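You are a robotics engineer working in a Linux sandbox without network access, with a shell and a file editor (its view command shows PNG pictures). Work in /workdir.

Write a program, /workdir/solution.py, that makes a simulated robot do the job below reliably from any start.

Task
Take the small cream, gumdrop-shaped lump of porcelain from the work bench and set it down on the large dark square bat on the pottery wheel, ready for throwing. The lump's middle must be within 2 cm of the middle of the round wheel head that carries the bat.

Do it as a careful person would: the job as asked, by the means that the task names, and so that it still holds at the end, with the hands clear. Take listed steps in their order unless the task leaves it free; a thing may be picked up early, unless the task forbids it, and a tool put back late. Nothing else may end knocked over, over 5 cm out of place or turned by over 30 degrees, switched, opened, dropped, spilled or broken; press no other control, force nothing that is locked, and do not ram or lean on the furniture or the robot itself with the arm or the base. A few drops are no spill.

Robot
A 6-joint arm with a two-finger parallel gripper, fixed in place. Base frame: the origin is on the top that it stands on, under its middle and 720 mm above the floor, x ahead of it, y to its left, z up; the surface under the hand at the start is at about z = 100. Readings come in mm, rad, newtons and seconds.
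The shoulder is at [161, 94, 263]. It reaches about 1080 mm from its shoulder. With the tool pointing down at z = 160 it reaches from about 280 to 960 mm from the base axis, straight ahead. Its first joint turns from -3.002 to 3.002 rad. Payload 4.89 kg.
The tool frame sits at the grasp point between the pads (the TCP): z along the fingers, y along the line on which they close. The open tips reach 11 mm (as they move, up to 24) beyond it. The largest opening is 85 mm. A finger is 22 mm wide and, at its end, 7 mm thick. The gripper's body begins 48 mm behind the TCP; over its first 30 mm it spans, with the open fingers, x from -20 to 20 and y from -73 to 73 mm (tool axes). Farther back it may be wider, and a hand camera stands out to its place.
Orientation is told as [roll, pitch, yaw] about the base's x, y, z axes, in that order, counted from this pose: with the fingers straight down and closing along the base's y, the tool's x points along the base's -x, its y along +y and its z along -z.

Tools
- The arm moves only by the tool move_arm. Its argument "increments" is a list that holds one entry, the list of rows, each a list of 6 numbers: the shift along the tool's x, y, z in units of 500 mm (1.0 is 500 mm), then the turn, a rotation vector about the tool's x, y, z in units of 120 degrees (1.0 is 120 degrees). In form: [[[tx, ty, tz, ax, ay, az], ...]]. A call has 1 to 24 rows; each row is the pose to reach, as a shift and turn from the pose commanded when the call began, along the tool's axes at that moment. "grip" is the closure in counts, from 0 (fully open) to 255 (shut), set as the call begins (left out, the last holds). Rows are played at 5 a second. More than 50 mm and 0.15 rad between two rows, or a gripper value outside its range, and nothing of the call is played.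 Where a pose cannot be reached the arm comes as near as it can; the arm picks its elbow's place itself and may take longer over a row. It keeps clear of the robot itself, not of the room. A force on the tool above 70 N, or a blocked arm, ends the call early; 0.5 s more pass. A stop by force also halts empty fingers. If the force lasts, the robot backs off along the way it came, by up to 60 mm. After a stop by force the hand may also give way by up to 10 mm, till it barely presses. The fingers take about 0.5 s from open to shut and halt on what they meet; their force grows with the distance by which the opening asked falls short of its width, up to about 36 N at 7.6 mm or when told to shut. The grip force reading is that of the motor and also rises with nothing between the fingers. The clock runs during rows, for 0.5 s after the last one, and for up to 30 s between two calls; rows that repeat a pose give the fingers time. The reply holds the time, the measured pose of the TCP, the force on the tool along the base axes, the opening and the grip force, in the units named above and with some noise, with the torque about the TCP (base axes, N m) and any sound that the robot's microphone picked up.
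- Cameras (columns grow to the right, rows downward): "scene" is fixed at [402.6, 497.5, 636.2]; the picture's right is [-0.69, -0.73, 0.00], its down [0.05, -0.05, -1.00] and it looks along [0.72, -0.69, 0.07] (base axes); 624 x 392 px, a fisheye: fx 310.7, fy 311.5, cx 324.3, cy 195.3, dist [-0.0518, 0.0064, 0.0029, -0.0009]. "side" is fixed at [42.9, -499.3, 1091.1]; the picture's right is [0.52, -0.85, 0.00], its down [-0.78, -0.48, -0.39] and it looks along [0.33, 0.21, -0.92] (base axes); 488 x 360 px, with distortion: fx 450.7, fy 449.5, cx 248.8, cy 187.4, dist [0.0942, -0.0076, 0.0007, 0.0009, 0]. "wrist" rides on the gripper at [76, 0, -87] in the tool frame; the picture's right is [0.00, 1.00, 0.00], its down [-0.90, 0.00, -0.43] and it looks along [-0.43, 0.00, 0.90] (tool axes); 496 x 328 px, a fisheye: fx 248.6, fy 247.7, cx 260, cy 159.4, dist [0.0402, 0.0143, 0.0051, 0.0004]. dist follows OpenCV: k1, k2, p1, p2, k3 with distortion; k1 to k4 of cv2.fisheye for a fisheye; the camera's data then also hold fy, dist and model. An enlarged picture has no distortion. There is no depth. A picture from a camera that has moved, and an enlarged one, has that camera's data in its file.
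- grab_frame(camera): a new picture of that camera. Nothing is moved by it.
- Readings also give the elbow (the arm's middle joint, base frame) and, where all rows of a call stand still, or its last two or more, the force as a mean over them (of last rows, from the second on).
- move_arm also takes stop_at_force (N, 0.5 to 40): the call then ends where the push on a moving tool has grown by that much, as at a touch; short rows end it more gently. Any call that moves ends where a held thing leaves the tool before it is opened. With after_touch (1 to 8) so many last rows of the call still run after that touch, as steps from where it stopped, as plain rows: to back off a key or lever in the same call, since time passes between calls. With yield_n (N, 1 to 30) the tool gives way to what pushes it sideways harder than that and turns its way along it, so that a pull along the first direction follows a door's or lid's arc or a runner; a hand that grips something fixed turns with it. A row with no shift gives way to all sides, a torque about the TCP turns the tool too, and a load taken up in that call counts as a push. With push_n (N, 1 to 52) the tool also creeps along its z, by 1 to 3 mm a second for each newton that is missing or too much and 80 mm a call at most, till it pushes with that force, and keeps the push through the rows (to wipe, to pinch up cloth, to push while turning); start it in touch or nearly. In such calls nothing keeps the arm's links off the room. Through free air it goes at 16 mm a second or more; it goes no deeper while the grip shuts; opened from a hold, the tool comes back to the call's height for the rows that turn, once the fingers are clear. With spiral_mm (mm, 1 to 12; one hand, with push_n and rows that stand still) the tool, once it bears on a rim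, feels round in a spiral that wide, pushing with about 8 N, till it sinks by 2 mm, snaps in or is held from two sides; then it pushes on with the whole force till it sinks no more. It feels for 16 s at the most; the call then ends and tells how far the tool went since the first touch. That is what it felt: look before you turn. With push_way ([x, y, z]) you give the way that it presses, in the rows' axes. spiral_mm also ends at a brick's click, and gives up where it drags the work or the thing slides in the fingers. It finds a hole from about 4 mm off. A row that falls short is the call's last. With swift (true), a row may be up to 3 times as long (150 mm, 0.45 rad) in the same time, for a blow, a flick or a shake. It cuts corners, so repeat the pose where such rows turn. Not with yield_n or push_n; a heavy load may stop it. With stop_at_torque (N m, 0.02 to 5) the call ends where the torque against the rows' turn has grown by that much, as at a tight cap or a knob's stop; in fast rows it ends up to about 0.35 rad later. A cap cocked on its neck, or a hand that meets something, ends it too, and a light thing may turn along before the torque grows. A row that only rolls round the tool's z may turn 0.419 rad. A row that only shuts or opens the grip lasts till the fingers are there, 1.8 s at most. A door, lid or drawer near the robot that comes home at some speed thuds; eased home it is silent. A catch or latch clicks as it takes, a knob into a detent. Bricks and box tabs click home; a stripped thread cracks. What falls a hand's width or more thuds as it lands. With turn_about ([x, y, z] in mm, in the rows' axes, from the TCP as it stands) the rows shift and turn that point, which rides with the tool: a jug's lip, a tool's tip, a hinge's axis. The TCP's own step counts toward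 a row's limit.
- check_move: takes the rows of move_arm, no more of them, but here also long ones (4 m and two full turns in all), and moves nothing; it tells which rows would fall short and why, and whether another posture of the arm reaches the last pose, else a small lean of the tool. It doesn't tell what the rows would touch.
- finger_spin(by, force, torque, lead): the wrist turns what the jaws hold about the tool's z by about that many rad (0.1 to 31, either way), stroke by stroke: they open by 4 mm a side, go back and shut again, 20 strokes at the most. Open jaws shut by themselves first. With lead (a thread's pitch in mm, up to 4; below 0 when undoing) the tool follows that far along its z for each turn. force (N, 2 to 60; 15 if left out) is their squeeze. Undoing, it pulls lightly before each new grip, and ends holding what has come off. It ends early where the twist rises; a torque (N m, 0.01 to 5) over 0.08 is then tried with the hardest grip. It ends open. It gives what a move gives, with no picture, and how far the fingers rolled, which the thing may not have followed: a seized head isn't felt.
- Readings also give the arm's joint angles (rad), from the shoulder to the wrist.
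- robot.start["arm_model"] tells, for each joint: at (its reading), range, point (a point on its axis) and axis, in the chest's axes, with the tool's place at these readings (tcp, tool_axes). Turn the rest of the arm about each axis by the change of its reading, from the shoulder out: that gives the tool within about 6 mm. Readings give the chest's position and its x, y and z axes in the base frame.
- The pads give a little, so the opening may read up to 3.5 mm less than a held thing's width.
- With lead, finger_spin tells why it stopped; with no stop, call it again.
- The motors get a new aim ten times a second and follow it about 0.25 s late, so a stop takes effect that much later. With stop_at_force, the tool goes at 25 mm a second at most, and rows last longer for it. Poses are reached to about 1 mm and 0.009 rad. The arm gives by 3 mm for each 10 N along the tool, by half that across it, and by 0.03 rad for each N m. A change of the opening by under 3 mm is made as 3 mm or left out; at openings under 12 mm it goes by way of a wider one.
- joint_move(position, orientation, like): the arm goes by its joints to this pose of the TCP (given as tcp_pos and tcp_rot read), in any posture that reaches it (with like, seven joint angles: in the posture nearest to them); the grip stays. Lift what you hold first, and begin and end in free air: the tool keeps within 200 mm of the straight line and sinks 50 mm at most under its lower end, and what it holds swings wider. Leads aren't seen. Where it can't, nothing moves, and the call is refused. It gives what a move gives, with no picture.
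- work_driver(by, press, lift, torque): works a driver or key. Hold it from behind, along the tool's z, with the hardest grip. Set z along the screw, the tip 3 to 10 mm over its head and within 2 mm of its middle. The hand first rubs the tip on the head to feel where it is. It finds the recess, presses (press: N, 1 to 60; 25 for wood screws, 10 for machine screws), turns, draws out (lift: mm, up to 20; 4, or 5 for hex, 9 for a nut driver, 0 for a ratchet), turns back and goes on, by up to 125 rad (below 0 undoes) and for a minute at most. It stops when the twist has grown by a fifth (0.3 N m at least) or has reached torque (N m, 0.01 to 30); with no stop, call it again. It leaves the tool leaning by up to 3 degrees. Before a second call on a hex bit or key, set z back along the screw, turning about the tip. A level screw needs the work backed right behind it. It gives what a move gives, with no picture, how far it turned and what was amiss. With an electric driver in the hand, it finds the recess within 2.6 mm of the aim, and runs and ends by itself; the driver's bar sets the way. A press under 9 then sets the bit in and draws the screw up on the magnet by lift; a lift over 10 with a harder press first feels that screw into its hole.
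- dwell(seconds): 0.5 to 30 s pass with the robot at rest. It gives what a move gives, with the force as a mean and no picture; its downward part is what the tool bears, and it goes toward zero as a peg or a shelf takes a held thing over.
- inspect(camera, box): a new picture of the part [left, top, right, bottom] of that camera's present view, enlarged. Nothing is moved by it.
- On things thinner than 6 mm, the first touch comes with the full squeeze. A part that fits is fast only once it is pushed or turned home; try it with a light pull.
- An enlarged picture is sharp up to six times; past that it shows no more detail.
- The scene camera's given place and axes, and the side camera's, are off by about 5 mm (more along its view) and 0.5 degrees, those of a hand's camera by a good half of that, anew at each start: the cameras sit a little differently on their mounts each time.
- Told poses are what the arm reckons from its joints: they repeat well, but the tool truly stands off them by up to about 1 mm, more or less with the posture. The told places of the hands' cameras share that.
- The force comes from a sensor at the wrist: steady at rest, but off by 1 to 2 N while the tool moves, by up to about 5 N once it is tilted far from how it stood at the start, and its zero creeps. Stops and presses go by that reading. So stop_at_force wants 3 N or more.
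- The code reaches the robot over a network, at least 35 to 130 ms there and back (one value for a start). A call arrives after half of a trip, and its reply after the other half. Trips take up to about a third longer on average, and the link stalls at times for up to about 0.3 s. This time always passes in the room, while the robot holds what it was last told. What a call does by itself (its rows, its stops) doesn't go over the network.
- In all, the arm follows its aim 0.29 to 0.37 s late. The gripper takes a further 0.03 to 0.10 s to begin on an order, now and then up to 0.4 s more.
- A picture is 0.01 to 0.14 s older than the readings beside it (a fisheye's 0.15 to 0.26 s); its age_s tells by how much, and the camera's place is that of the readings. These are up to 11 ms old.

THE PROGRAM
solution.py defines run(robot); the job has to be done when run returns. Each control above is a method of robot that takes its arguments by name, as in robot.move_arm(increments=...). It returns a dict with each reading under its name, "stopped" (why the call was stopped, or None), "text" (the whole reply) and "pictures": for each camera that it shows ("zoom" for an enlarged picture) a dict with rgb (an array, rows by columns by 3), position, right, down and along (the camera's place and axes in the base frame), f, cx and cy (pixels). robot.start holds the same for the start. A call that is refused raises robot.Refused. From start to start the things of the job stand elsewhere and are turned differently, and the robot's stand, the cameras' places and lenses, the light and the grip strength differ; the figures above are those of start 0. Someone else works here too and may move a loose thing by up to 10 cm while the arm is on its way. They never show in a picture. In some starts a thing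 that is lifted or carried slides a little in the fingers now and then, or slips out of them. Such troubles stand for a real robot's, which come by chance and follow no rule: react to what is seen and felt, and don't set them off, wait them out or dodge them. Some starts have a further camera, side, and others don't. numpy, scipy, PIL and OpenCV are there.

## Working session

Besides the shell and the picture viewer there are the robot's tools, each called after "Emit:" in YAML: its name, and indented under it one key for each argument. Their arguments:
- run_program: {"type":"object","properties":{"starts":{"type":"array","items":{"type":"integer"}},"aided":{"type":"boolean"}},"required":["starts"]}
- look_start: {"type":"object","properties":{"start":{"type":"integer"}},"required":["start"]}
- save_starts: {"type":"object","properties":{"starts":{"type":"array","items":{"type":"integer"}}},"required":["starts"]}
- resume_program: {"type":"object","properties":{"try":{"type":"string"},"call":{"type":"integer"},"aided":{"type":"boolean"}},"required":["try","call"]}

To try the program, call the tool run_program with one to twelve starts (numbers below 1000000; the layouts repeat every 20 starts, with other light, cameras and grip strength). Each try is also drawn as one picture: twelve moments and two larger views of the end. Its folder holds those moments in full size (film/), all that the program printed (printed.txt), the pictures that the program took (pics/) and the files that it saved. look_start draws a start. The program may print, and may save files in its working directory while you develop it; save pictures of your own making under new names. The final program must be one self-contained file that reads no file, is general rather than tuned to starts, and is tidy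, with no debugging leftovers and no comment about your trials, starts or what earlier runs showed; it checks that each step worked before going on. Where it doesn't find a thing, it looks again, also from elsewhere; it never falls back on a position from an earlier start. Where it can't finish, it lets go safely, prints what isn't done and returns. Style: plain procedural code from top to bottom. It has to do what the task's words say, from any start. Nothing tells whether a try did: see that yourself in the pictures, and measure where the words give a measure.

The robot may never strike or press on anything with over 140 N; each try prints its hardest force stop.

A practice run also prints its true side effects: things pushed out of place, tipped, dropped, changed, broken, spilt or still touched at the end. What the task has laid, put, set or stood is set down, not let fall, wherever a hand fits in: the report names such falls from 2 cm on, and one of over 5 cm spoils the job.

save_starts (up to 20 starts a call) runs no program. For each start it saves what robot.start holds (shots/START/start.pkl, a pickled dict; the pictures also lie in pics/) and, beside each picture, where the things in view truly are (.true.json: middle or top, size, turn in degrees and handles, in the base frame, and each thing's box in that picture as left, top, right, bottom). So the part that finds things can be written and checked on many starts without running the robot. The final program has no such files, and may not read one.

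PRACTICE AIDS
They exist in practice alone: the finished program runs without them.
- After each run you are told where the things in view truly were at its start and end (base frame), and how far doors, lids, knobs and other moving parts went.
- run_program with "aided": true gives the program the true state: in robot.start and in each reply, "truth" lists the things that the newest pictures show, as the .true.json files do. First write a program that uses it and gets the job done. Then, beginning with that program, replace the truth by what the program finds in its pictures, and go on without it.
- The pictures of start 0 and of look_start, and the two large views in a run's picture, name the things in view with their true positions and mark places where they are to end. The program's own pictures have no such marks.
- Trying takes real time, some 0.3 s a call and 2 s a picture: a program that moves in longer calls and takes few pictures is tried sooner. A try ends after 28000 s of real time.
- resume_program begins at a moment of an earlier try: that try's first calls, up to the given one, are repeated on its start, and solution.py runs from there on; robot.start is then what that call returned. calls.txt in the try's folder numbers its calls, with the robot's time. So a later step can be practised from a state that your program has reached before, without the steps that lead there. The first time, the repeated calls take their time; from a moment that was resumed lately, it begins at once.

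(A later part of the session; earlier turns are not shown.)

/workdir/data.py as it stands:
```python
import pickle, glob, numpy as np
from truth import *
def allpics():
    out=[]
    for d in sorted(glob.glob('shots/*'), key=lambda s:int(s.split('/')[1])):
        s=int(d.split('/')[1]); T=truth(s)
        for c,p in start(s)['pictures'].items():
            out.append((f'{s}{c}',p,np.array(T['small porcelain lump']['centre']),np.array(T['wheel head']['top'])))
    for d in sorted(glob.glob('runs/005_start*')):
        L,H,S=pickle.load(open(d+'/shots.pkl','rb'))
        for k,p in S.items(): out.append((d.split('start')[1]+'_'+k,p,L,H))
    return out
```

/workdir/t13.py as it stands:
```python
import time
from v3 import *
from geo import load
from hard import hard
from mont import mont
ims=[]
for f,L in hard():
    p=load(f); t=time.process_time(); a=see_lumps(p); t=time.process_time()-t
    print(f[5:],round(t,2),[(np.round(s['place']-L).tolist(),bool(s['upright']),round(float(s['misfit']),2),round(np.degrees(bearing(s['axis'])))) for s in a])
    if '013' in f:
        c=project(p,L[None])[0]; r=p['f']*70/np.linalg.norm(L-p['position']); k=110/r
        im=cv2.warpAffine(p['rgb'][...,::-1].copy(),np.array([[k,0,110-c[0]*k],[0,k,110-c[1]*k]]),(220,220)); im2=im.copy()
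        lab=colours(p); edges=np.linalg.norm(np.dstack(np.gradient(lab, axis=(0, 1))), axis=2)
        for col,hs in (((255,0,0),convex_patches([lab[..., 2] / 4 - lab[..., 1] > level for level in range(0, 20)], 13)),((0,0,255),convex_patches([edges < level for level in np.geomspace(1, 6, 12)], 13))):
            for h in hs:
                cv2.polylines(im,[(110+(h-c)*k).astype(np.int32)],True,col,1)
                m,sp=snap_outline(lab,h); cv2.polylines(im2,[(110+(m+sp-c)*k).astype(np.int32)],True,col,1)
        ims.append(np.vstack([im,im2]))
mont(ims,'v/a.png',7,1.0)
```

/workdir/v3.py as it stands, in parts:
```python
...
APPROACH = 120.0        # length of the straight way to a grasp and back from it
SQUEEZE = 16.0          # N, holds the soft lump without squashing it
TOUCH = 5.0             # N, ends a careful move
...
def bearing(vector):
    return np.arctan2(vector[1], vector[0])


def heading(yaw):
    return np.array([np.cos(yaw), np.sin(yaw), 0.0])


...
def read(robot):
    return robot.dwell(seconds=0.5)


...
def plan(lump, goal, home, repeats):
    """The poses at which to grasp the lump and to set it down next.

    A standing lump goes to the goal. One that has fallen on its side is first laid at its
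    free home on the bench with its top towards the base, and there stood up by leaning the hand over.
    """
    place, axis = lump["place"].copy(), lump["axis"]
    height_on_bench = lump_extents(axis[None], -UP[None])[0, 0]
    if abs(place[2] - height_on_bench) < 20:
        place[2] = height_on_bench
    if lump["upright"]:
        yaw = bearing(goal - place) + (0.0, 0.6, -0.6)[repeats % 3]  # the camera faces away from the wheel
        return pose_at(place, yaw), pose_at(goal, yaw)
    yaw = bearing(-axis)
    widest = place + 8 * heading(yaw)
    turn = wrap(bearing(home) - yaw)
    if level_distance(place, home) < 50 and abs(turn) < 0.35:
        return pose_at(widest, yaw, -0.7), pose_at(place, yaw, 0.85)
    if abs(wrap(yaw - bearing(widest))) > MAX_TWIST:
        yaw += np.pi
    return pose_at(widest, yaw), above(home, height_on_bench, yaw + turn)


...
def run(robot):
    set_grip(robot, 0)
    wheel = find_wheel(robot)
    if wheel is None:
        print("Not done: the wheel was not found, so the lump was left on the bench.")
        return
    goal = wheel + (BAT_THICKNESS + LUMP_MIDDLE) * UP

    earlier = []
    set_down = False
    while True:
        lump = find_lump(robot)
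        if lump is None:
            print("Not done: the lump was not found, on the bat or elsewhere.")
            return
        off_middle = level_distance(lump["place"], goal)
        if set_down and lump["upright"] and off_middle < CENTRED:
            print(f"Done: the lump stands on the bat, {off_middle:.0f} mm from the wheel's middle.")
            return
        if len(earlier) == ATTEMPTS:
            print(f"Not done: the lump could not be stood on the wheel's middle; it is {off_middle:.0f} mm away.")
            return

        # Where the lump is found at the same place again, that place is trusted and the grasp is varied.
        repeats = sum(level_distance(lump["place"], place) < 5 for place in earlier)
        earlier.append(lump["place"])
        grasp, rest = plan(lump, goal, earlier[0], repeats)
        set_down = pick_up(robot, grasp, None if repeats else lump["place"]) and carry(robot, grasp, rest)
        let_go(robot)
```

```bash
cd /workdir && python t13.py | cut -c1-110; python t7.py | grep -v ^drop | cut -c1-100; python mkinject.py "{0:dict(shift=(-100,0),at=5),1:dict(shift=(-70,70),at=1,noside=1),11:dict(shift=(-70,-70),at=3),20:dict(shift=(0,100),at=5),21:dict(shift=(-40,60),at=1,lay=2.4),9:dict(drop=(2,0.66)),10:dict(drop=(2,0.85))}" && python -c "import solution"; rm -f log.txt
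```

```text
008_start3/pics/112_wrist.png 0.34 [([0.0, 3.0, -2.0], True, 0.45, 0)]
008_start3/pics/117_wrist.png 0.26 [([-1.0, 2.0, 0.0], True, 0.55, 0)]
008_start3/pics/129_wrist.png 0.32 [([3.0, 4.0, 4.0], True, 0.39, 0)]
008_start4/pics/127_wrist.png 0.29 [([-3.0, 1.0, -2.0], True, 0.54, 0)]
008_start4/pics/131_wrist.png 0.28 [([-4.0, 0.0, 3.0], True, 0.81, 0)]
008_start4/pics/143_wrist.png 0.35 [([-1.0, 4.0, 7.0], True, 0.45, 0)]
008_start5/pics/107_wrist.png 0.26 [([3.0, 0.0, -1.0], False, 0.78, 162)]
008_start5/pics/112_wrist.png 0.27 [([2.0, 1.0, -0.0], False, 0.64, 162)]
008_start5/pics/123_wrist.png 0.3 [([5.0, 2.0, 6.0], False, 0.79, 162)]
013_start6/pics/097_wrist.png 0.25 [([-7.0, -0.0, 14.0], False, 1.06, 36)]
013_start6/pics/102_scene.png 0.34 []
013_start6/pics/113_wrist.png 0.3 []
013_start6/pics/119_wrist.png 0.3 []
013_start6/pics/125_wrist.png 0.34 []
013_start6/pics/131_wrist.png 0.25 []
013_start6/pics/136_wrist.png 0.25 []
wheel differs 11scene [ 653.60847022 -508.03817818  170.92020041] None
wheel differs 12scene None [ 713.36127867 -511.7065227   169.49590926]
hits 146 136 fp 6 of 205 time 0.40273213419512194
lying on upright [('1000side', np.float64(0.86))]
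[[ 1.45 -2.29  0.34  1.12 -3.2   0.44]
 [ 5.59  9.61  0.58  5.17  6.78  0.63]
 [14.72 29.92  0.73 13.03 26.76  0.89]
 [22.24 35.88  0.9  41.73 33.52  2.91]]
71 [[ 1.44 -9.14  1.06 -9.21]
 [ 5.35 -1.49  5.57 -1.28]
 [13.62  8.66 14.24 10.69]
 [31.51 26.99 27.26 24.77]]
FP 6scene [ 789. -346.  214.] 1.03 False
FP 6scene [ 842. -471.  164.] 1.17 False
FP 7scene [ 760. -344.  238.] 1.21 False
FP 10scene [ 782. -325.  221.] 1.4 False
FP 21scene [ 729. -305.  263.] 1.5 False
FP drop1_111 [ 439. -730.  217.] 1.29 False
```

Emit:
run_program:
  starts: [0,1,11,20,21,9,10]
  aided: true

```text
start 0: the program ran to its end; ended at 370 s after 212 calls; force stops 0; side effects: none; picture: runs/015_start0/film.png
truly, at the start (base frame, mm): small porcelain lump middle [191.0, -520.0, 30.0]; wheel head top [660.0, -509.0, 173.0], turned 180.0 degrees; water pail middle [408.0, -229.0, 187.0], turned 180.0 degrees; wheel speed knob middle [615.0, -222.0, 116.0], turned to 0.0 degrees (shut 0.0, open 200.0); wheel direction switch middle [697.0, -203.0, 108.0], turned to 14.0 degrees (shut 14.0, open -14.0); wheel power switch middle [756.0, -188.0, 108.0], turned to 14.0 degrees (shut 14.0, open -14.0); square bat middle [660.0, -509.0, 178.0], turned -155.0 degrees; wheel head middle [660.0, -509.0, 164.0], turned to -0.0 degrees (shut 0.0, open 360.0)
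truly, at the end (base frame, mm): small porcelain lump middle [661.0, -509.0, 212.0]; wheel head top [660.0, -509.0, 173.0], turned 180.0 degrees; square bat middle [660.0, -509.0, 178.0], turned -155.0 degrees; wheel head middle [660.0, -509.0, 164.0], turned to 0.0 degrees (shut 0.0, open 360.0); wheel speed knob middle [615.0, -222.0, 116.0], turned to 0.0 degrees (shut 0.0, open 200.0); wheel direction switch middle [697.0, -203.0, 108.0], turned to 14.0 degrees (shut 14.0, open -14.0); wheel power switch middle [756.0, -188.0, 108.0], turned to 14.0 degrees (shut 14.0, open -14.0); water pail middle [408.0, -229.0, 187.0], turned 180.0 degrees
truly, parts that move: wheel speed knob turns from 0 (shut) to 200 (open) degrees: 0 at the start, 0 to 0 on the way, 0 at the end; wheel direction switch turns from 14 (shut) to -14 (open) degrees: 14 at the start, 14 to 14 on the way, 14 at the end; wheel power switch turns from 14 (shut) to -14 (open) degrees: 14 at the start, 14 to 14 on the way, 14 at the end; wheel head turns from 0 (shut) to 360 (open) degrees: -0 at the start, -0 to -0 on the way, 0 at the end; clay scale tare button slides from 0 (shut) to 2 (open) mm: -0 at the start, -0 to -0 on the way, -0 at the end
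Done: the lump stands on the bat, 0 mm from the wheel's middle.

start 1: the program ran to its end; ended at 320 s after 200 calls; force stops 0; side effects: none; picture: runs/015_start1/film.png
truly, at the start (base frame, mm): small porcelain lump middle [191.0, -520.0, 30.0]; wheel head top [661.0, -509.0, 173.0], turned 180.0 degrees; water pail middle [408.0, -228.0, 187.0], turned -180.0 degrees; wheel speed knob middle [615.0, -222.0, 116.0], turned to 0.0 degrees (shut 0.0, open 200.0)
truly, at the end (base frame, mm): small porcelain lump middle [661.0, -509.0, 212.0]; wheel head top [661.0, -509.0, 173.0], turned -180.0 degrees; square bat middle [660.0, -509.0, 178.0], turned -155.0 degrees; wheel head middle [661.0, -509.0, 164.0], turned to 0.0 degrees (shut 0.0, open 360.0); wheel speed knob middle [615.0, -222.0, 116.0], turned to 0.0 degrees (shut 0.0, open 200.0); wheel direction switch middle [697.0, -203.0, 108.0], turned to 14.0 degrees (shut 14.0, open -14.0); water pail middle [408.0, -228.0, 187.0], turned -180.0 degrees; wheel power switch middle [756.0, -188.0, 108.0], turned to 14.0 degrees (shut 14.0, open -14.0)
truly, parts that move: wheel speed knob turns from 0 (shut) to 200 (open) degrees: 0 at the start, 0 to 0 on the way, 0 at the end; wheel head turns from 0 (shut) to 360 (open) degrees: -0 at the start, -0 to -0 on the way, 0 at the end; wheel direction switch turns from 14 (shut) to -14 (open) degrees: 14 at the start, 14 to 14 on the way, 14 at the end; wheel power switch turns from 14 (shut) to -14 (open) degrees: 14 at the start, 14 to 14 on the way, 14 at the end; clay scale tare button slides from 0 (shut) to 2 (open) mm: -0 at the start, -0 to -0 on the way, -0 at the end
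Done: the lump stands on the bat, 0 mm from the wheel's middle.

start 11: the program ran to its end; ended at 323 s after 187 calls; force stops 0; side effects: none; picture: runs/015_start11/film.png
truly, at the start (base frame, mm): small porcelain lump middle [191.0, -520.0, 30.0]; wheel head top [661.0, -509.0, 173.0], turned 180.0 degrees; pottery wheel plug middle [200.0, -713.0, 70.0], turned -180.0 degrees
truly, at the end (base frame, mm): small porcelain lump middle [660.0, -509.0, 212.0]; wheel head top [661.0, -509.0, 173.0], turned -180.0 degrees; square bat middle [661.0, -509.0, 178.0], turned -154.0 degrees; wheel head middle [661.0, -509.0, 164.0], turned to 0.0 degrees (shut 0.0, open 360.0); wheel speed knob middle [615.0, -222.0, 116.0], turned to 0.0 degrees (shut 0.0, open 200.0); wheel direction switch middle [697.0, -203.0, 108.0], turned to 14.0 degrees (shut 14.0, open -14.0); water pail middle [408.0, -228.0, 187.0], turned -180.0 degrees; wheel power switch middle [756.0, -188.0, 108.0], turned to 14.0 degrees (shut 14.0, open -14.0)
truly, parts that move: wheel head turns from 0 (shut) to 360 (open) degrees: -0 at the start, -0 to -0 on the way, 0 at the end; wheel speed knob turns from 0 (shut) to 200 (open) degrees: 0 at the start, 0 to 0 on the way, 0 at the end; wheel direction switch turns from 14 (shut) to -14 (open) degrees: 14 at the start, 14 to 14 on the way, 14 at the end; wheel power switch turns from 14 (shut) to -14 (open) degrees: 14 at the start, 14 to 14 on the way, 14 at the end; clay scale tare button slides from 0 (shut) to 2 (open) mm: -0 at the start, -0 to -0 on the way, -0 at the end
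Done: the lump stands on the bat, 1 mm from the wheel's middle.

start 20: the program ran to its end; ended at 342 s after 205 calls; force stops 0; side effects: none; picture: runs/015_start20/film.png
truly, at the start (base frame, mm): small porcelain lump middle [191.0, -520.0, 30.0]; wheel head top [661.0, -509.0, 173.0], turned 180.0 degrees; pottery wheel plug middle [200.0, -713.0, 70.0], turned -180.0 degrees
truly, at the end (base frame, mm): small porcelain lump middle [661.0, -510.0, 212.0]; wheel head top [661.0, -509.0, 173.0], turned -180.0 degrees; square bat middle [661.0, -509.0, 178.0], turned -154.0 degrees; wheel head middle [661.0, -509.0, 164.0], turned to 0.0 degrees (shut 0.0, open 360.0); wheel speed knob middle [615.0, -222.0, 116.0], turned to 0.0 degrees (shut 0.0, open 200.0); wheel direction switch middle [697.0, -203.0, 108.0], turned to 14.0 degrees (shut 14.0, open -14.0); water pail middle [408.0, -228.0, 187.0], turned -180.0 degrees; wheel power switch middle [756.0, -188.0, 108.0], turned to 14.0 degrees (shut 14.0, open -14.0)
truly, parts that move: wheel head turns from 0 (shut) to 360 (open) degrees: -0 at the start, -0 to -0 on the way, 0 at the end; wheel speed knob turns from 0 (shut) to 200 (open) degrees: 0 at the start, 0 to 0 on the way, 0 at the end; wheel direction switch turns from 14 (shut) to -14 (open) degrees: 14 at the start, 14 to 14 on the way, 14 at the end; wheel power switch turns from 14 (shut) to -14 (open) degrees: 14 at the start, 14 to 14 on the way, 14 at the end; clay scale tare button slides from 0 (shut) to 2 (open) mm: -0 at the start, -0 to -0 on the way, -0 at the end
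Done: the lump stands on the bat, 0 mm from the wheel's middle.

start 21: the program ran to its end; ended at 975 s after 576 calls; force stops 0; side effects: none; picture: runs/015_start21/film.png
truly, at the start (base frame, mm): small porcelain lump middle [191.0, -520.0, 30.0]; wheel head top [661.0, -509.0, 173.0], turned 180.0 degrees; water pail middle [408.0, -228.0, 187.0], turned -180.0 degrees; wheel speed knob middle [615.0, -222.0, 116.0], turned to 0.0 degrees (shut 0.0, open 200.0); square bat middle [661.0, -509.0, 178.0], turned -154.0 degrees; wheel head middle [661.0, -509.0, 164.0], turned to -0.0 degrees (shut 0.0, open 360.0); wheel direction switch middle [697.0, -203.0, 108.0], turned to 14.0 degrees (shut 14.0, open -14.0)
truly, at the end (base frame, mm): small porcelain lump middle [163.0, -427.0, 35.0]; wheel head top [661.0, -509.0, 173.0], turned 180.0 degrees; pottery wheel plug middle [200.0, -713.0, 70.0], turned -180.0 degrees; water pail middle [408.0, -228.0, 187.0], turned -180.0 degrees; pottery wheel cord middle [320.0, -647.0, 8.0]; clay scale middle [-100.0, -569.0, 9.0], turned 180.0 degrees; clay scale tare button middle [-155.0, -483.0, 19.0], slid to -0.0 (shut 0.0, open 2.0); wooden rib middle [-99.0, -173.0, 4.0], turned -168.0 degrees
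truly, parts that move: wheel speed knob turns from 0 (shut) to 200 (open) degrees: 0 at the start, 0 to 0 on the way, 0 at the end; wheel head turns from 0 (shut) to 360 (open) degrees: -0 at the start, -0 to -0 on the way, -0 at the end; wheel direction switch turns from 14 (shut) to -14 (open) degrees: 14 at the start, 14 to 14 on the way, 14 at the end; wheel power switch turns from 14 (shut) to -14 (open) degrees: 14 at the start, 14 to 14 on the way, 14 at the end; clay scale tare button slides from 0 (shut) to 2 (open) mm: -0 at the start, -0 to -0 on the way, -0 at the end
Not done: the lump could not be stood on the wheel's middle; it is 503 mm away.

start 9: the program ran to its end; ended at 630 s after 351 calls; force stops 0; side effects: none; picture: runs/015_start9/film.png
truly, at the start (base frame, mm): small porcelain lump middle [241.0, -520.0, 30.0]; wheel head top [711.0, -509.0, 173.0], turned 180.0 degrees; water pail middle [458.0, -228.0, 187.0], turned -180.0 degrees; pottery wheel plug middle [250.0, -713.0, 70.0], turned -180.0 degrees; pottery wheel cord middle [370.0, -647.0, 8.0]
truly, at the end (base frame, mm): small porcelain lump middle [710.0, -507.0, 212.0]; wheel head top [711.0, -509.0, 173.0], turned 180.0 degrees; square bat middle [711.0, -509.0, 178.0], turned -155.0 degrees; wheel head middle [711.0, -509.0, 164.0], turned to -0.2 degrees (shut 0.0, open 360.0); wheel speed knob middle [665.0, -222.0, 116.0], turned to 0.0 degrees (shut 0.0, open 200.0); wheel direction switch middle [747.0, -203.0, 108.0], turned to 14.0 degrees (shut 14.0, open -14.0); water pail middle [458.0, -228.0, 187.0], turned -180.0 degrees; wheel power switch middle [806.0, -188.0, 108.0], turned to 14.0 degrees (shut 14.0, open -14.0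)
truly, parts that move: wheel head turns from 0 (shut) to 360 (open) degrees: -0 at the start, -0.2 to -0 on the way, -0.2 at the end; wheel speed knob turns from 0 (shut) to 200 (open) degrees: 0 at the start, 0 to 0 on the way, 0 at the end; wheel direction switch turns from 14 (shut) to -14 (open) degrees: 14 at the start, 14 to 14 on the way, 14 at the end; wheel power switch turns from 14 (shut) to -14 (open) degrees: 14 at the start, 14 to 14 on the way, 14 at the end; clay scale tare button slides from 0 (shut) to 2 (open) mm: -0 at the start, -0 to -0 on the way, -0 at the end
Done: the lump stands on the bat, 2 mm from the wheel's middle.

start 10: the program ran to its end; ended at 277 s after 167 calls; force stops 0; side effects: none; picture: runs/015_start10/film.png
truly, at the start (base frame, mm): small porcelain lump middle [241.0, -520.0, 30.0]; wheel head top [711.0, -509.0, 173.0], turned 180.0 degrees; water pail middle [458.0, -228.0, 187.0], turned -180.0 degrees; wheel speed knob middle [665.0, -222.0, 116.0], turned to 0.0 degrees (shut 0.0, open 200.0); wheel direction switch middle [747.0, -203.0, 108.0], turned to 14.0 degrees (shut 14.0, open -14.0); wheel power switch middle [806.0, -188.0, 108.0], turned to 14.0 degrees (shut 14.0, open -14.0)
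truly, at the end (base frame, mm): small porcelain lump middle [710.0, -508.0, 211.0]; wheel head top [711.0, -509.0, 173.0], turned 180.0 degrees; square bat middle [711.0, -507.0, 178.0], turned -155.0 degrees; wheel head middle [711.0, -509.0, 164.0], turned to -0.1 degrees (shut 0.0, open 360.0); wheel speed knob middle [665.0, -222.0, 116.0], turned to 0.0 degrees (shut 0.0, open 200.0); wheel direction switch middle [747.0, -203.0, 108.0], turned to 14.0 degrees (shut 14.0, open -14.0); water pail middle [458.0, -228.0, 187.0], turned -180.0 degrees; wheel power switch middle [806.0, -188.0, 108.0], turned to 14.0 degrees (shut 14.0, open -14.0)
truly, parts that move: wheel speed knob turns from 0 (shut) to 200 (open) degrees: 0 at the start, 0 to 0 on the way, 0 at the end; wheel direction switch turns from 14 (shut) to -14 (open) degrees: 14 at the start, 14 to 14 on the way, 14 at the end; wheel power switch turns from 14 (shut) to -14 (open) degrees: 14 at the start, 14 to 14 on the way, 14 at the end; wheel head turns from 0 (shut) to 360 (open) degrees: -0 at the start, -0.1 to 0.3 on the way, -0.1 at the end
Done: the lump stands on the bat, 1 mm from the wheel's middle.
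```

```bash
cd /workdir && for s in 21 9; do echo == $s; sed -n '/\*\*\*/,$p' runs/015_start$s/log.txt | grep -E 'measure_lump|pick_up|short|\*\*\*|STOP' | cut -c1-150 | sed 's/stopped in row.*was aske//' | head -34; done
```

```text
== 21
  *** MOVED by (-40, 60)
 312.7 measure_lump([188.7, -519.5, 51.3]) -> {[166.2, -433.3, 34.7] L az-36 m0.36}
 339.0 pick_up([159.7, -428.63, 35.46, -0.63, 0.0], [166.2, -433.3, 34.7]) -> True
       STOP stopped in row 13: the force on the tool changed by as much as was ask [166.1, -434.1, 39.9] [-0.1, 0.2, -2.7] 70.5 18.5
       short of [166.17, -433.33, 5.46, -3.7, 0.0] at [166.1, -434.1, 39.9]
 426.6 measure_lump([161.5, -432.4, 32.7]) -> {[159.9, -430.0, 34.8] L az150 m0.38}
 452.8 pick_up([166.86, -434.01, 35.46, -0.52, 0.0], [159.9, -430.0, 34.8]) -> True
       STOP stopped in row 13: the force on the tool changed by as much as was ask [166.1, -433.9, 38.3] [-0.2, 0.1, -1.2] 70.5 19.0
       short of [166.17, -433.33, 5.46, -1.2, 0.0] at [166.1, -433.9, 38.3]
 523.8 measure_lump([163.8, -423.7, 23.5]) -> {[164.1, -426.2, 34.3] L az108 m0.46}
       short of [142.69, -360.3, 380.0, -1.26, -0.7] at [155.9, -399.6, 380.0]
 531.7 pick_up([166.58, -433.83, 35.46, -1.26, -0.7], [164.1, -426.2, 34.3]) -> False
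       short of [123.93, -390.02, 495.29, -0.29, -0.28] at [155.8, -399.6, 380.1]
 580.2 measure_lump([162.9, -423.9, 35.9]) -> {[164.3, -426.5, 35.5] L az108 m0.46}
       short of [142.9, -360.55, 380.0, -1.26, -0.7] at [155.8, -399.4, 380.2]
 588.1 pick_up([166.79, -434.08, 35.46, -1.26, -0.7], None) -> False
       short of [122.85, -389.49, 495.09, -0.29, -0.29] at [155.8, -399.4, 381.3]
 636.7 measure_lump([162.4, -423.6, 37.2]) -> {[164.3, -426.3, 35.4] L az108 m0.45}
       short of [142.89, -360.43, 380.0, -1.26, -0.7] at [155.5, -398.8, 380.0]
 644.6 pick_up([166.78, -433.95, 35.46, -1.26, -0.7], None) -> False
       short of [122.87, -389.06, 495.06, -0.29, -0.29] at [155.4, -398.9, 380.0]
 693.4 measure_lump([162.8, -423.9, 34.8]) -> {[164.1, -426.4, 35.1] L az108 m0.46}
       short of [142.73, -360.53, 380.0, -1.26, -0.7] at [155.6, -399.0, 380.2]
 701.2 pick_up([166.61, -434.05, 35.46, -1.26, -0.7], None) -> False
       short of [123.45, -389.55, 495.33, -0.29, -0.28] at [155.6, -399.0, 380.1]
 749.8 measure_lump([162.6, -423.9, 35.6]) -> {[164.3, -426.4, 34.4] L az108 m0.43}
       short of [142.86, -360.49, 380.0, -1.26, -0.7] at [155.5, -398.9, 380.1]
 757.7 pick_up([166.75, -434.02, 35.46, -1.26, -0.7], None) -> False
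       short of [123.37, -389.16, 495.43, -0.3, -0.28] at [155.4, -399.0, 380.2]
 806.1 measure_lump([162.7, -423.9, 36.0]) -> {[164.1, -426.1, 35.5] L az108 m0.47}
       short of [142.7, -360.19, 380.0, -1.26, -0.7] at [155.2, -399.3, 379.7]
 814.0 pick_up([166.58, -433.71, 35.46, -1.26, -0.7], None) -> False
       short of [123.09, -389.82, 494.93, -0.29, -0.28] at [155.6, -399.5, 381.6]
 862.4 measure_lump([162.6, -423.9, 36.2]) -> {[164.3, -426.1, 35.1] L az108 m0.49}
== 9
  *** DROP at [540.5, -550.8, 308.3]
 181.2 measure_lump([606.2, -563.4, 220.0]) -> {[614.9, -558.2, 217.1] L az138 m0.86}
 209.3 pick_up([620.84, -563.52, 217.05, -0.73, 0.0], [614.9, -558.2, 217.1]) -> True
       STOP stopped in row 11: the force on the tool changed by as much as was ask [240.5, -521.0, 47.0] [0.8, 0.0, -1.3] 72.3 15.6
       short of [240.45, -519.52, 5.46, -1.14, 0.0] at [240.5, -521.0, 47.0]
 304.4 measure_lump([242.3, -509.1, 39.6]) -> {[246.0, -510.9, 37.5] L az0 m0.44}
 340.9 pick_up([237.98, -510.95, 35.46, -3.14, 0.0], [246.0, -510.9, 37.5]) -> True
       STOP stopped in row 13: the force on the tool changed by as much as was ask [240.7, -520.0, 39.6] [0.2, -0.3, -3.1] 69.7 16.3
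       short of [240.45, -519.52, 5.46, -1.14, 0.0] at [240.7, -520.0, 39.6]
 421.7 measure_lump([232.0, -509.7, 31.3]) -> {[235.8, -510.5, 39.1] L az120 m0.49}
 463.8 pick_up([239.83, -517.46, 35.46, -1.05, -0.7], [235.8, -510.5, 39.1]) -> True
       STOP stopped in row 16: the force on the tool changed by as much as was ask [235.8, -511.0, 29.7] [0.4, 1.3, -2.2] 69.7 15.6
       short of [235.83, -510.54, 5.46, -1.05, 0.85] at [235.8, -511.0, 29.7]
 549.3 measure_lump([237.1, -520.6, 30.9]) -> {[239.8, -518.9, 36.4] U az0 m0.60}
 573.8 pick_up([239.78, -518.86, 29.5, 0.62, 0.0], None) -> True
       STOP stopped in row 13: the force on the tool changed by as much as was ask [710.5, -507.9, 214.8] [-0.3, 0.4, -2.5] 72.8 15.9
       short of [711.02, -508.18, 180.31, 0.62, 0.0] at [710.5, -507.9, 214.8]
 629.6 measure_lump([709.0, -511.4, 216.2]) -> {[709.8, -506.6, 216.2] U az0 m0.57}
```

```bash
cd /workdir && python - <<'EOF'
s=open('v3.py').read()
s=s.replace('''SQUEEZE = 16.0 ''','''LEANING_REACH = 550.0   # distance from the base at which the hand can lean far both ways
SQUEEZE = 16.0 ''')
s=s.replace('''        grasp, rest = plan(lump, goal, earlier[0], repeats)
''','''        home = LEANING_REACH * heading(bearing(earlier[0]))
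        grasp, rest = plan(lump, goal, home, repeats)
''')
s=s.replace('''    A standing lump goes to the goal. One that has fallen on its side is first laid at its
    free home on the bench with its top towards the base, and there stood up by leaning the hand over.
''','''    A standing lump goes to the goal. One that has fallen on its side is first laid at home, the free part
    of the bench that it came from, with its top towards the base; there the hand leans over to stand it up.
''')
open('v3.py','w').write(s)
EOF
sed -n '1,45p;235,$p' v3.py
```

```text
"""Take the porcelain lump from the bench and set it on the middle of the pottery wheel.

Lengths are in mm and angles in rad, in the base frame; the bench top is at z = 0.
A pose of the hand is [x, y, z, yaw, lean], and at lean 0 the fingers point straight down.
"""
import math

import cv2
import numpy as np
from scipy.ndimage import gaussian_filter1d, map_coordinates, median_filter
from scipy.spatial.transform import Rotation

# The lump as a solid of revolution: (height over its foot, radius).
LUMP_PROFILE = np.array([[0.5, 26], [4, 33], [10, 38], [17, 39.8], [25, 38.5],
                         [35, 36], [45, 32], [55, 27], [65, 20], [72.5, 10]])
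LUMP_MIDDLE = 30.0      # height of its middle over its foot
LYING_TILT = 1.93       # angle of its axis from the vertical when it lies on its side
BAT_SIDE = 190.0
BAT_THICKNESS = 9.0
HEAD_RADIUS = 178.0

CLEAR_Z = 380.0         # the empty hand crosses the bench no lower than this
HOVER = 180.0           # height over the lump from which it is measured
APPROACH = 120.0        # length of the straight way to a grasp and back from it
LEANING_REACH = 550.0   # distance from the base at which the hand can lean far both ways
SQUEEZE = 16.0          # N, holds the soft lump without squashing it
TOUCH = 5.0             # N, ends a careful move
MAX_TWIST = 2.5         # the hand's yaw from the arm's bearing stays within the last joint's range
AGREEMENT = 28.0        # two views of the same thing differ by less than this
CENTRED = 10.0          # the lump counts as centred within this of the wheel's middle
MAX_ROWS = 24
ATTEMPTS = 10

LEVELS = range(50, 250, 8)
UP = np.array([0.0, 0.0, 1.0])
ANGLES = np.linspace(0, 2 * np.pi, 60, endpoint=False)
SPOKES = np.c_[np.cos(ANGLES), np.sin(ANGLES)]
LEVEL_SPOKES = np.c_[SPOKES, np.zeros(len(SPOKES))]
RESTING_AXES = np.vstack([UP, np.sin(LYING_TILT) * LEVEL_SPOKES + np.cos(LYING_TILT) * UP])


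# ---------------------------------------------------------------- geometry

def unit(vectors):
    return vectors / np.linalg.norm(vectors, axis=-1, keepdims=True)
    edges = np.linalg.norm(np.dstack(np.gradient(lab, axis=(0, 1))), axis=2)
    bright = convex_patches([image > level for level in LEVELS], 3)
    sallow = convex_patches([lab[..., 2] / 4 - lab[..., 1] > level for level in range(0, 20)], 13)
    smooth = convex_patches([edges < level for level in np.geomspace(1, 6, 12)], 13)
    sightings = []
    for hull in bright + sallow + smooth:
        size = cv2.minAreaRect(hull)[1]
        if min(size) < 0.6 * max(size):
            continue
        middle, spokes = snap_outline(lab, hull)
        if stands_out(edges, middle + spokes) and looks_like_clay(pic, middle, spokes):
            sighting = fit_lump(pic, middle + spokes)
            if sighting["misfit"] < 1.6 and within_reach(sighting["place"]):
                sightings.append(sighting)
    distinct = []
    for sighting in sorted(sightings, key=lambda sighting: sighting["misfit"]):
        if all(level_distance(sighting["place"], other["place"]) > 50 for other in distinct):
            distinct.append(sighting)
    return distinct


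# ---------------------------------------------------------------- moving

def tool_axes(roll_pitch_yaw):
    return Rotation.from_euler("xyz", roll_pitch_yaw).as_matrix() @ np.diag([-1.0, 1.0, -1.0])


def pose_at(place, yaw, lean=0.0):
    """The pose at a place with the nearest yaw that the wrist allows."""
    twist = np.clip(wrap(yaw - bearing(place)), -MAX_TWIST, MAX_TWIST)
    return np.array([*place, bearing(place) + twist, lean])


def above(place, z, yaw):
    return pose_at([place[0], place[1], z], yaw)


def at_height(pose, z):
    return np.array([pose[0], pose[1], z, pose[3], pose[4]])


def drawn_back(pose, distance):
    """The pose moved back along the fingers."""
    fingers = tool_axes([0, pose[4], pose[3]])[:, 2]
    return np.array([*(pose[:3] - distance * fingers), pose[3], pose[4]])


def polar(pose):
    """A pose as bearing, distance and height from the base, the hand's twist from that bearing, and its lean."""
    return np.array([bearing(pose), np.hypot(pose[0], pose[1]), pose[2], wrap(pose[3] - bearing(pose)), pose[4]])


def read(robot):
    return robot.dwell(seconds=0.5)


def pose_of(state):
    return np.array([*state["tcp_pos"], state["tcp_rot"][2], state["tcp_rot"][1]])


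def move(robot, pose, step=28.0, **options):
    """Go to a pose on an arc round the base, with soft starts and stops; tell whether the hand got there."""
    state = read(robot)
    start = polar(pose_of(state))
    change = polar(pose) - start
    length = np.linalg.norm([change[0] * max(start[1], start[1] + change[1]), change[1], change[2]])
    count = int(max(length / step, np.hypot(change[0] + change[3], change[4]) / 0.085)) + 1
    calls = math.ceil(count / MAX_ROWS)
    ease = 0.5 - 0.5 * np.cos(np.linspace(0, np.pi, math.ceil(count / calls) + 1)[1:])
    for call in range(calls):
        here, axes = np.array(state["tcp_pos"]), tool_axes(state["tcp_rot"])
        rows = []
        for share in (call + ease) / calls:
            angle, distance, height, twist, lean = start + share * change
            shift = axes.T @ (distance * heading(angle) + height * UP - here)
            turn = Rotation.from_matrix(axes.T @ tool_axes([0, lean, angle + twist])).as_rotvec()
            rows.append([*(shift / 500).tolist(), *(turn / np.radians(120)).tolist()])
        try:
            state = robot.move_arm(increments=[rows], **options)
        except robot.Refused:
            break
        if state["stopped"]:
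            break
    return np.linalg.norm(state["tcp_pos"] - pose[:3]) < 10


def creep(robot, pose):
    """Go slowly to a pose and stop at a touch; tell whether the hand got there."""
    return move(robot, pose, step=10, stop_at_force=TOUCH)


def travel(robot, pose):
    """Take the empty hand to a pose, over the things on the bench; tell whether it got there."""
    here = pose_of(read(robot))
    height = max(here[2], pose[2])
    if level_distance(here, pose) > 40:
        height = max(pose[2], CLEAR_Z)
        if here[2] < CLEAR_Z - 10 and not move(robot, above(here, CLEAR_Z, here[3])):
            return False
    if not move(robot, at_height(pose, height)):
        return False
    if height - pose[2] < 3 or creep(robot, pose):
        return True
    move(robot, at_height(pose, height))
    return False


def set_grip(robot, closure):
    return robot.move_arm(increments=[[[0.0] * 6] * 2], grip=int(closure))


def picture(robot, camera="wrist"):
    read(robot)  # pictures lag, so the hand rests first
    return robot.grab_frame(camera=camera)["pictures"][camera]


# ---------------------------------------------------------------- finding things

def search_pictures(robot):
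    """Pictures from every camera, then from the hand as it turns on the spot and as it goes round the base."""
    here = pose_of(read(robot))
    for camera in ("wrist", "side", "scene"):
        if camera in robot.start["pictures"]:
            yield picture(robot, camera)
    lookouts = [above(here, max(here[2], CLEAR_Z), bearing(here) + twist) for twist in (2.4, 0.8, -0.8, -2.4)]
    for angle in sorted(np.linspace(-1.35, 1.35, 7), key=lambda angle: abs(angle - bearing(here))):
        lookouts += [pose_at(500 * heading(angle) + 550 * UP, angle, lean) for lean in (0.0, -0.45)]
    for lookout in lookouts:
        travel(robot, lookout)
        yield picture(robot)


def measure_wheel(robot, guess):
    """The middle of the wheel head as seen from above it, or None where it isn't confirmed.

    Views follow each other with the hand turned opposite ways, so that the camera's mounting error cancels.
    """
    last = None
    for twist in np.radians([-90, 90, 135, -45, -135, 45]):
        yaw = bearing(guess) + twist
        travel(robot, pose_at(guess - 70 * heading(bearing(guess)) - 60 * heading(yaw) + 280 * UP, yaw))
        place = see_wheel(picture(robot))
        if place is None:
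            continue
        if last is not None and np.linalg.norm(place - last) < AGREEMENT:
            return (place + last) / 2
        guess = last = place
    return None


def find_wheel(robot):
    for pic in search_pictures(robot):
        guess = see_wheel(pic)
        wheel = None if guess is None else measure_wheel(robot, guess)
        if wheel is not None:
            return wheel
    return None


def lump_near(robot, expected):
    """The best sighting of the lump near a place in a new picture from the hand, or None."""
    sightings = see_lumps(picture(robot))
    return next((lump for lump in sightings if level_distance(lump["place"], expected) < 160), None)


def measure_lump(robot, guess):
    """The lump as seen from close above it, or None where it isn't confirmed.

    The hand comes down from its clear height only once two opposite views agree on the lump's place.
    """
    height = CLEAR_Z
    for twist in np.radians([90, -90, 135, -135, 90]):
        views = []
        for yaw in bearing(guess) + twist + np.array([0, np.pi]):
            travel(robot, above(guess, height, yaw))
            views.append(lump_near(robot, guess))
        places = [view["place"] for view in views if view is not None]
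        if not places:
            return None
        if len(places) < 2 or np.linalg.norm(places[0] - places[1]) > AGREEMENT:
            guess, height = places[-1], CLEAR_Z
            continue
        place = np.mean(places, axis=0)
        if level_distance(place, guess) < 30 and height < place[2] + HOVER + 30:
            return dict(min(views, key=lambda view: view["misfit"]), place=place)
        guess, height = place, min(place[2] + HOVER, CLEAR_Z)
    return None


def find_lump(robot):
    for pic in search_pictures(robot):
        for sighting in see_lumps(pic):
            lump = measure_lump(robot, sighting["place"])
            if lump is not None:
                return lump
    return None


# ---------------------------------------------------------------- handling the lump

def plan(lump, goal, home, repeats):
    """The poses at which to grasp the lump and to set it down next.

    A standing lump goes to the goal. One that has fallen on its side is first laid at home, the free part
    of the bench that it came from, with its top towards the base; there the hand leans over to stand it up.
    """
    place, axis = lump["place"].copy(), lump["axis"]
    height_on_bench = lump_extents(axis[None], -UP[None])[0, 0]
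    if abs(place[2] - height_on_bench) < 20:
        place[2] = height_on_bench
    if lump["upright"]:
        yaw = bearing(goal - place) + (0.0, 0.6, -0.6)[repeats % 3]  # the camera faces away from the wheel
        return pose_at(place, yaw), pose_at(goal, yaw)
    yaw = bearing(-axis)
    widest = place + 8 * heading(yaw)
    turn = wrap(bearing(home) - yaw)
    if level_distance(place, home) < 50 and abs(turn) < 0.35:
        return pose_at(widest, yaw, -0.7), pose_at(place, yaw, 0.85)
    if abs(wrap(yaw - bearing(widest))) > MAX_TWIST:
        yaw += np.pi
    return pose_at(widest, yaw), above(home, height_on_bench, yaw + turn)


def hold(robot):
    """Close a slack grip in small steps until it is firm; tell whether the lump is in it."""
    state = read(robot)
    if state["grip_force"] >= 0.7 * SQUEEZE:
        return True
    closure = (88 - state["grip_width"]) * 255 / 85
    while state["grip_force"] < SQUEEZE and closure < 120:
        closure += 10
        state = set_grip(robot, closure)
    return state["grip_force"] >= SQUEEZE


def pick_up(robot, grasp, expected):
    """Take hold of the lump, unless a last look shows that it is no longer where it is expected."""
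    if not (travel(robot, drawn_back(grasp, APPROACH)) and creep(robot, drawn_back(grasp, 35))):
        return False
    if expected is not None:
        lump = lump_near(robot, expected)
        if lump is None or level_distance(lump["place"], expected) > 10:
            return False
    return creep(robot, grasp) and hold(robot)


def lower_until_borne(robot, rest):
    """Lower the lump until what is under it has taken over its weight; tell whether it is still in the hand."""
    hanging = read(robot)["mean force"][2]
    lowest = at_height(rest, rest[2] - 30)
    move(robot, lowest, step=3, stop_at_force=TOUCH)
    for _ in range(60):
        state = read(robot)
        here = pose_of(state)
        if state["mean force"][2] > hanging + 3 or here[2] < lowest[2] + 2:
            break
        move(robot, at_height(here, here[2] - 1.5))
    return state["grip_force"] > 0.25 * SQUEEZE


def carry(robot, grasp, rest):
    """Carry the lump to its place, or back where the way is barred; tell whether it was lowered at its place."""
    height = max(grasp[2], rest[2]) + 100
    for pose in (at_height(grasp, height), at_height(rest, height)):
        arrived = move(robot, pose, step=20)
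        if not hold(robot):
            return False
        if not arrived:
            move(robot, at_height(grasp, read(robot)["tcp_pos"][2]), step=20)
            lower_until_borne(robot, grasp)
            return False
    return lower_until_borne(robot, rest)


def let_go(robot):
    """Open the hand and draw it clear."""
    move(robot, drawn_back(pose_of(set_grip(robot, 0)), APPROACH))


# ---------------------------------------------------------------- the job

def run(robot):
    set_grip(robot, 0)
    wheel = find_wheel(robot)
    if wheel is None:
        print("Not done: the wheel was not found, so the lump was left on the bench.")
        return
    goal = wheel + (BAT_THICKNESS + LUMP_MIDDLE) * UP

    earlier = []
    set_down = False
    while True:
        lump = find_lump(robot)
        if lump is None:
            print("Not done: the lump was not found, on the bat or elsewhere.")
            return
        off_middle = level_distance(lump["place"], goal)
        if set_down and lump["upright"] and off_middle < CENTRED:
            print(f"Done: the lump stands on the bat, {off_middle:.0f} mm from the wheel's middle.")
            return
        if len(earlier) == ATTEMPTS:
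            print(f"Not done: the lump could not be stood on the wheel's middle; it is {off_middle:.0f} mm away.")
            return

        # Where the lump is found at the same place again, that place is trusted and the grasp is varied.
        repeats = sum(level_distance(lump["place"], place) < 5 for place in earlier)
        earlier.append(lump["place"])
        home = LEANING_REACH * heading(bearing(earlier[0]))
        grasp, rest = plan(lump, goal, home, repeats)
        set_down = pick_up(robot, grasp, None if repeats else lump["place"]) and carry(robot, grasp, rest)
        let_go(robot)
```

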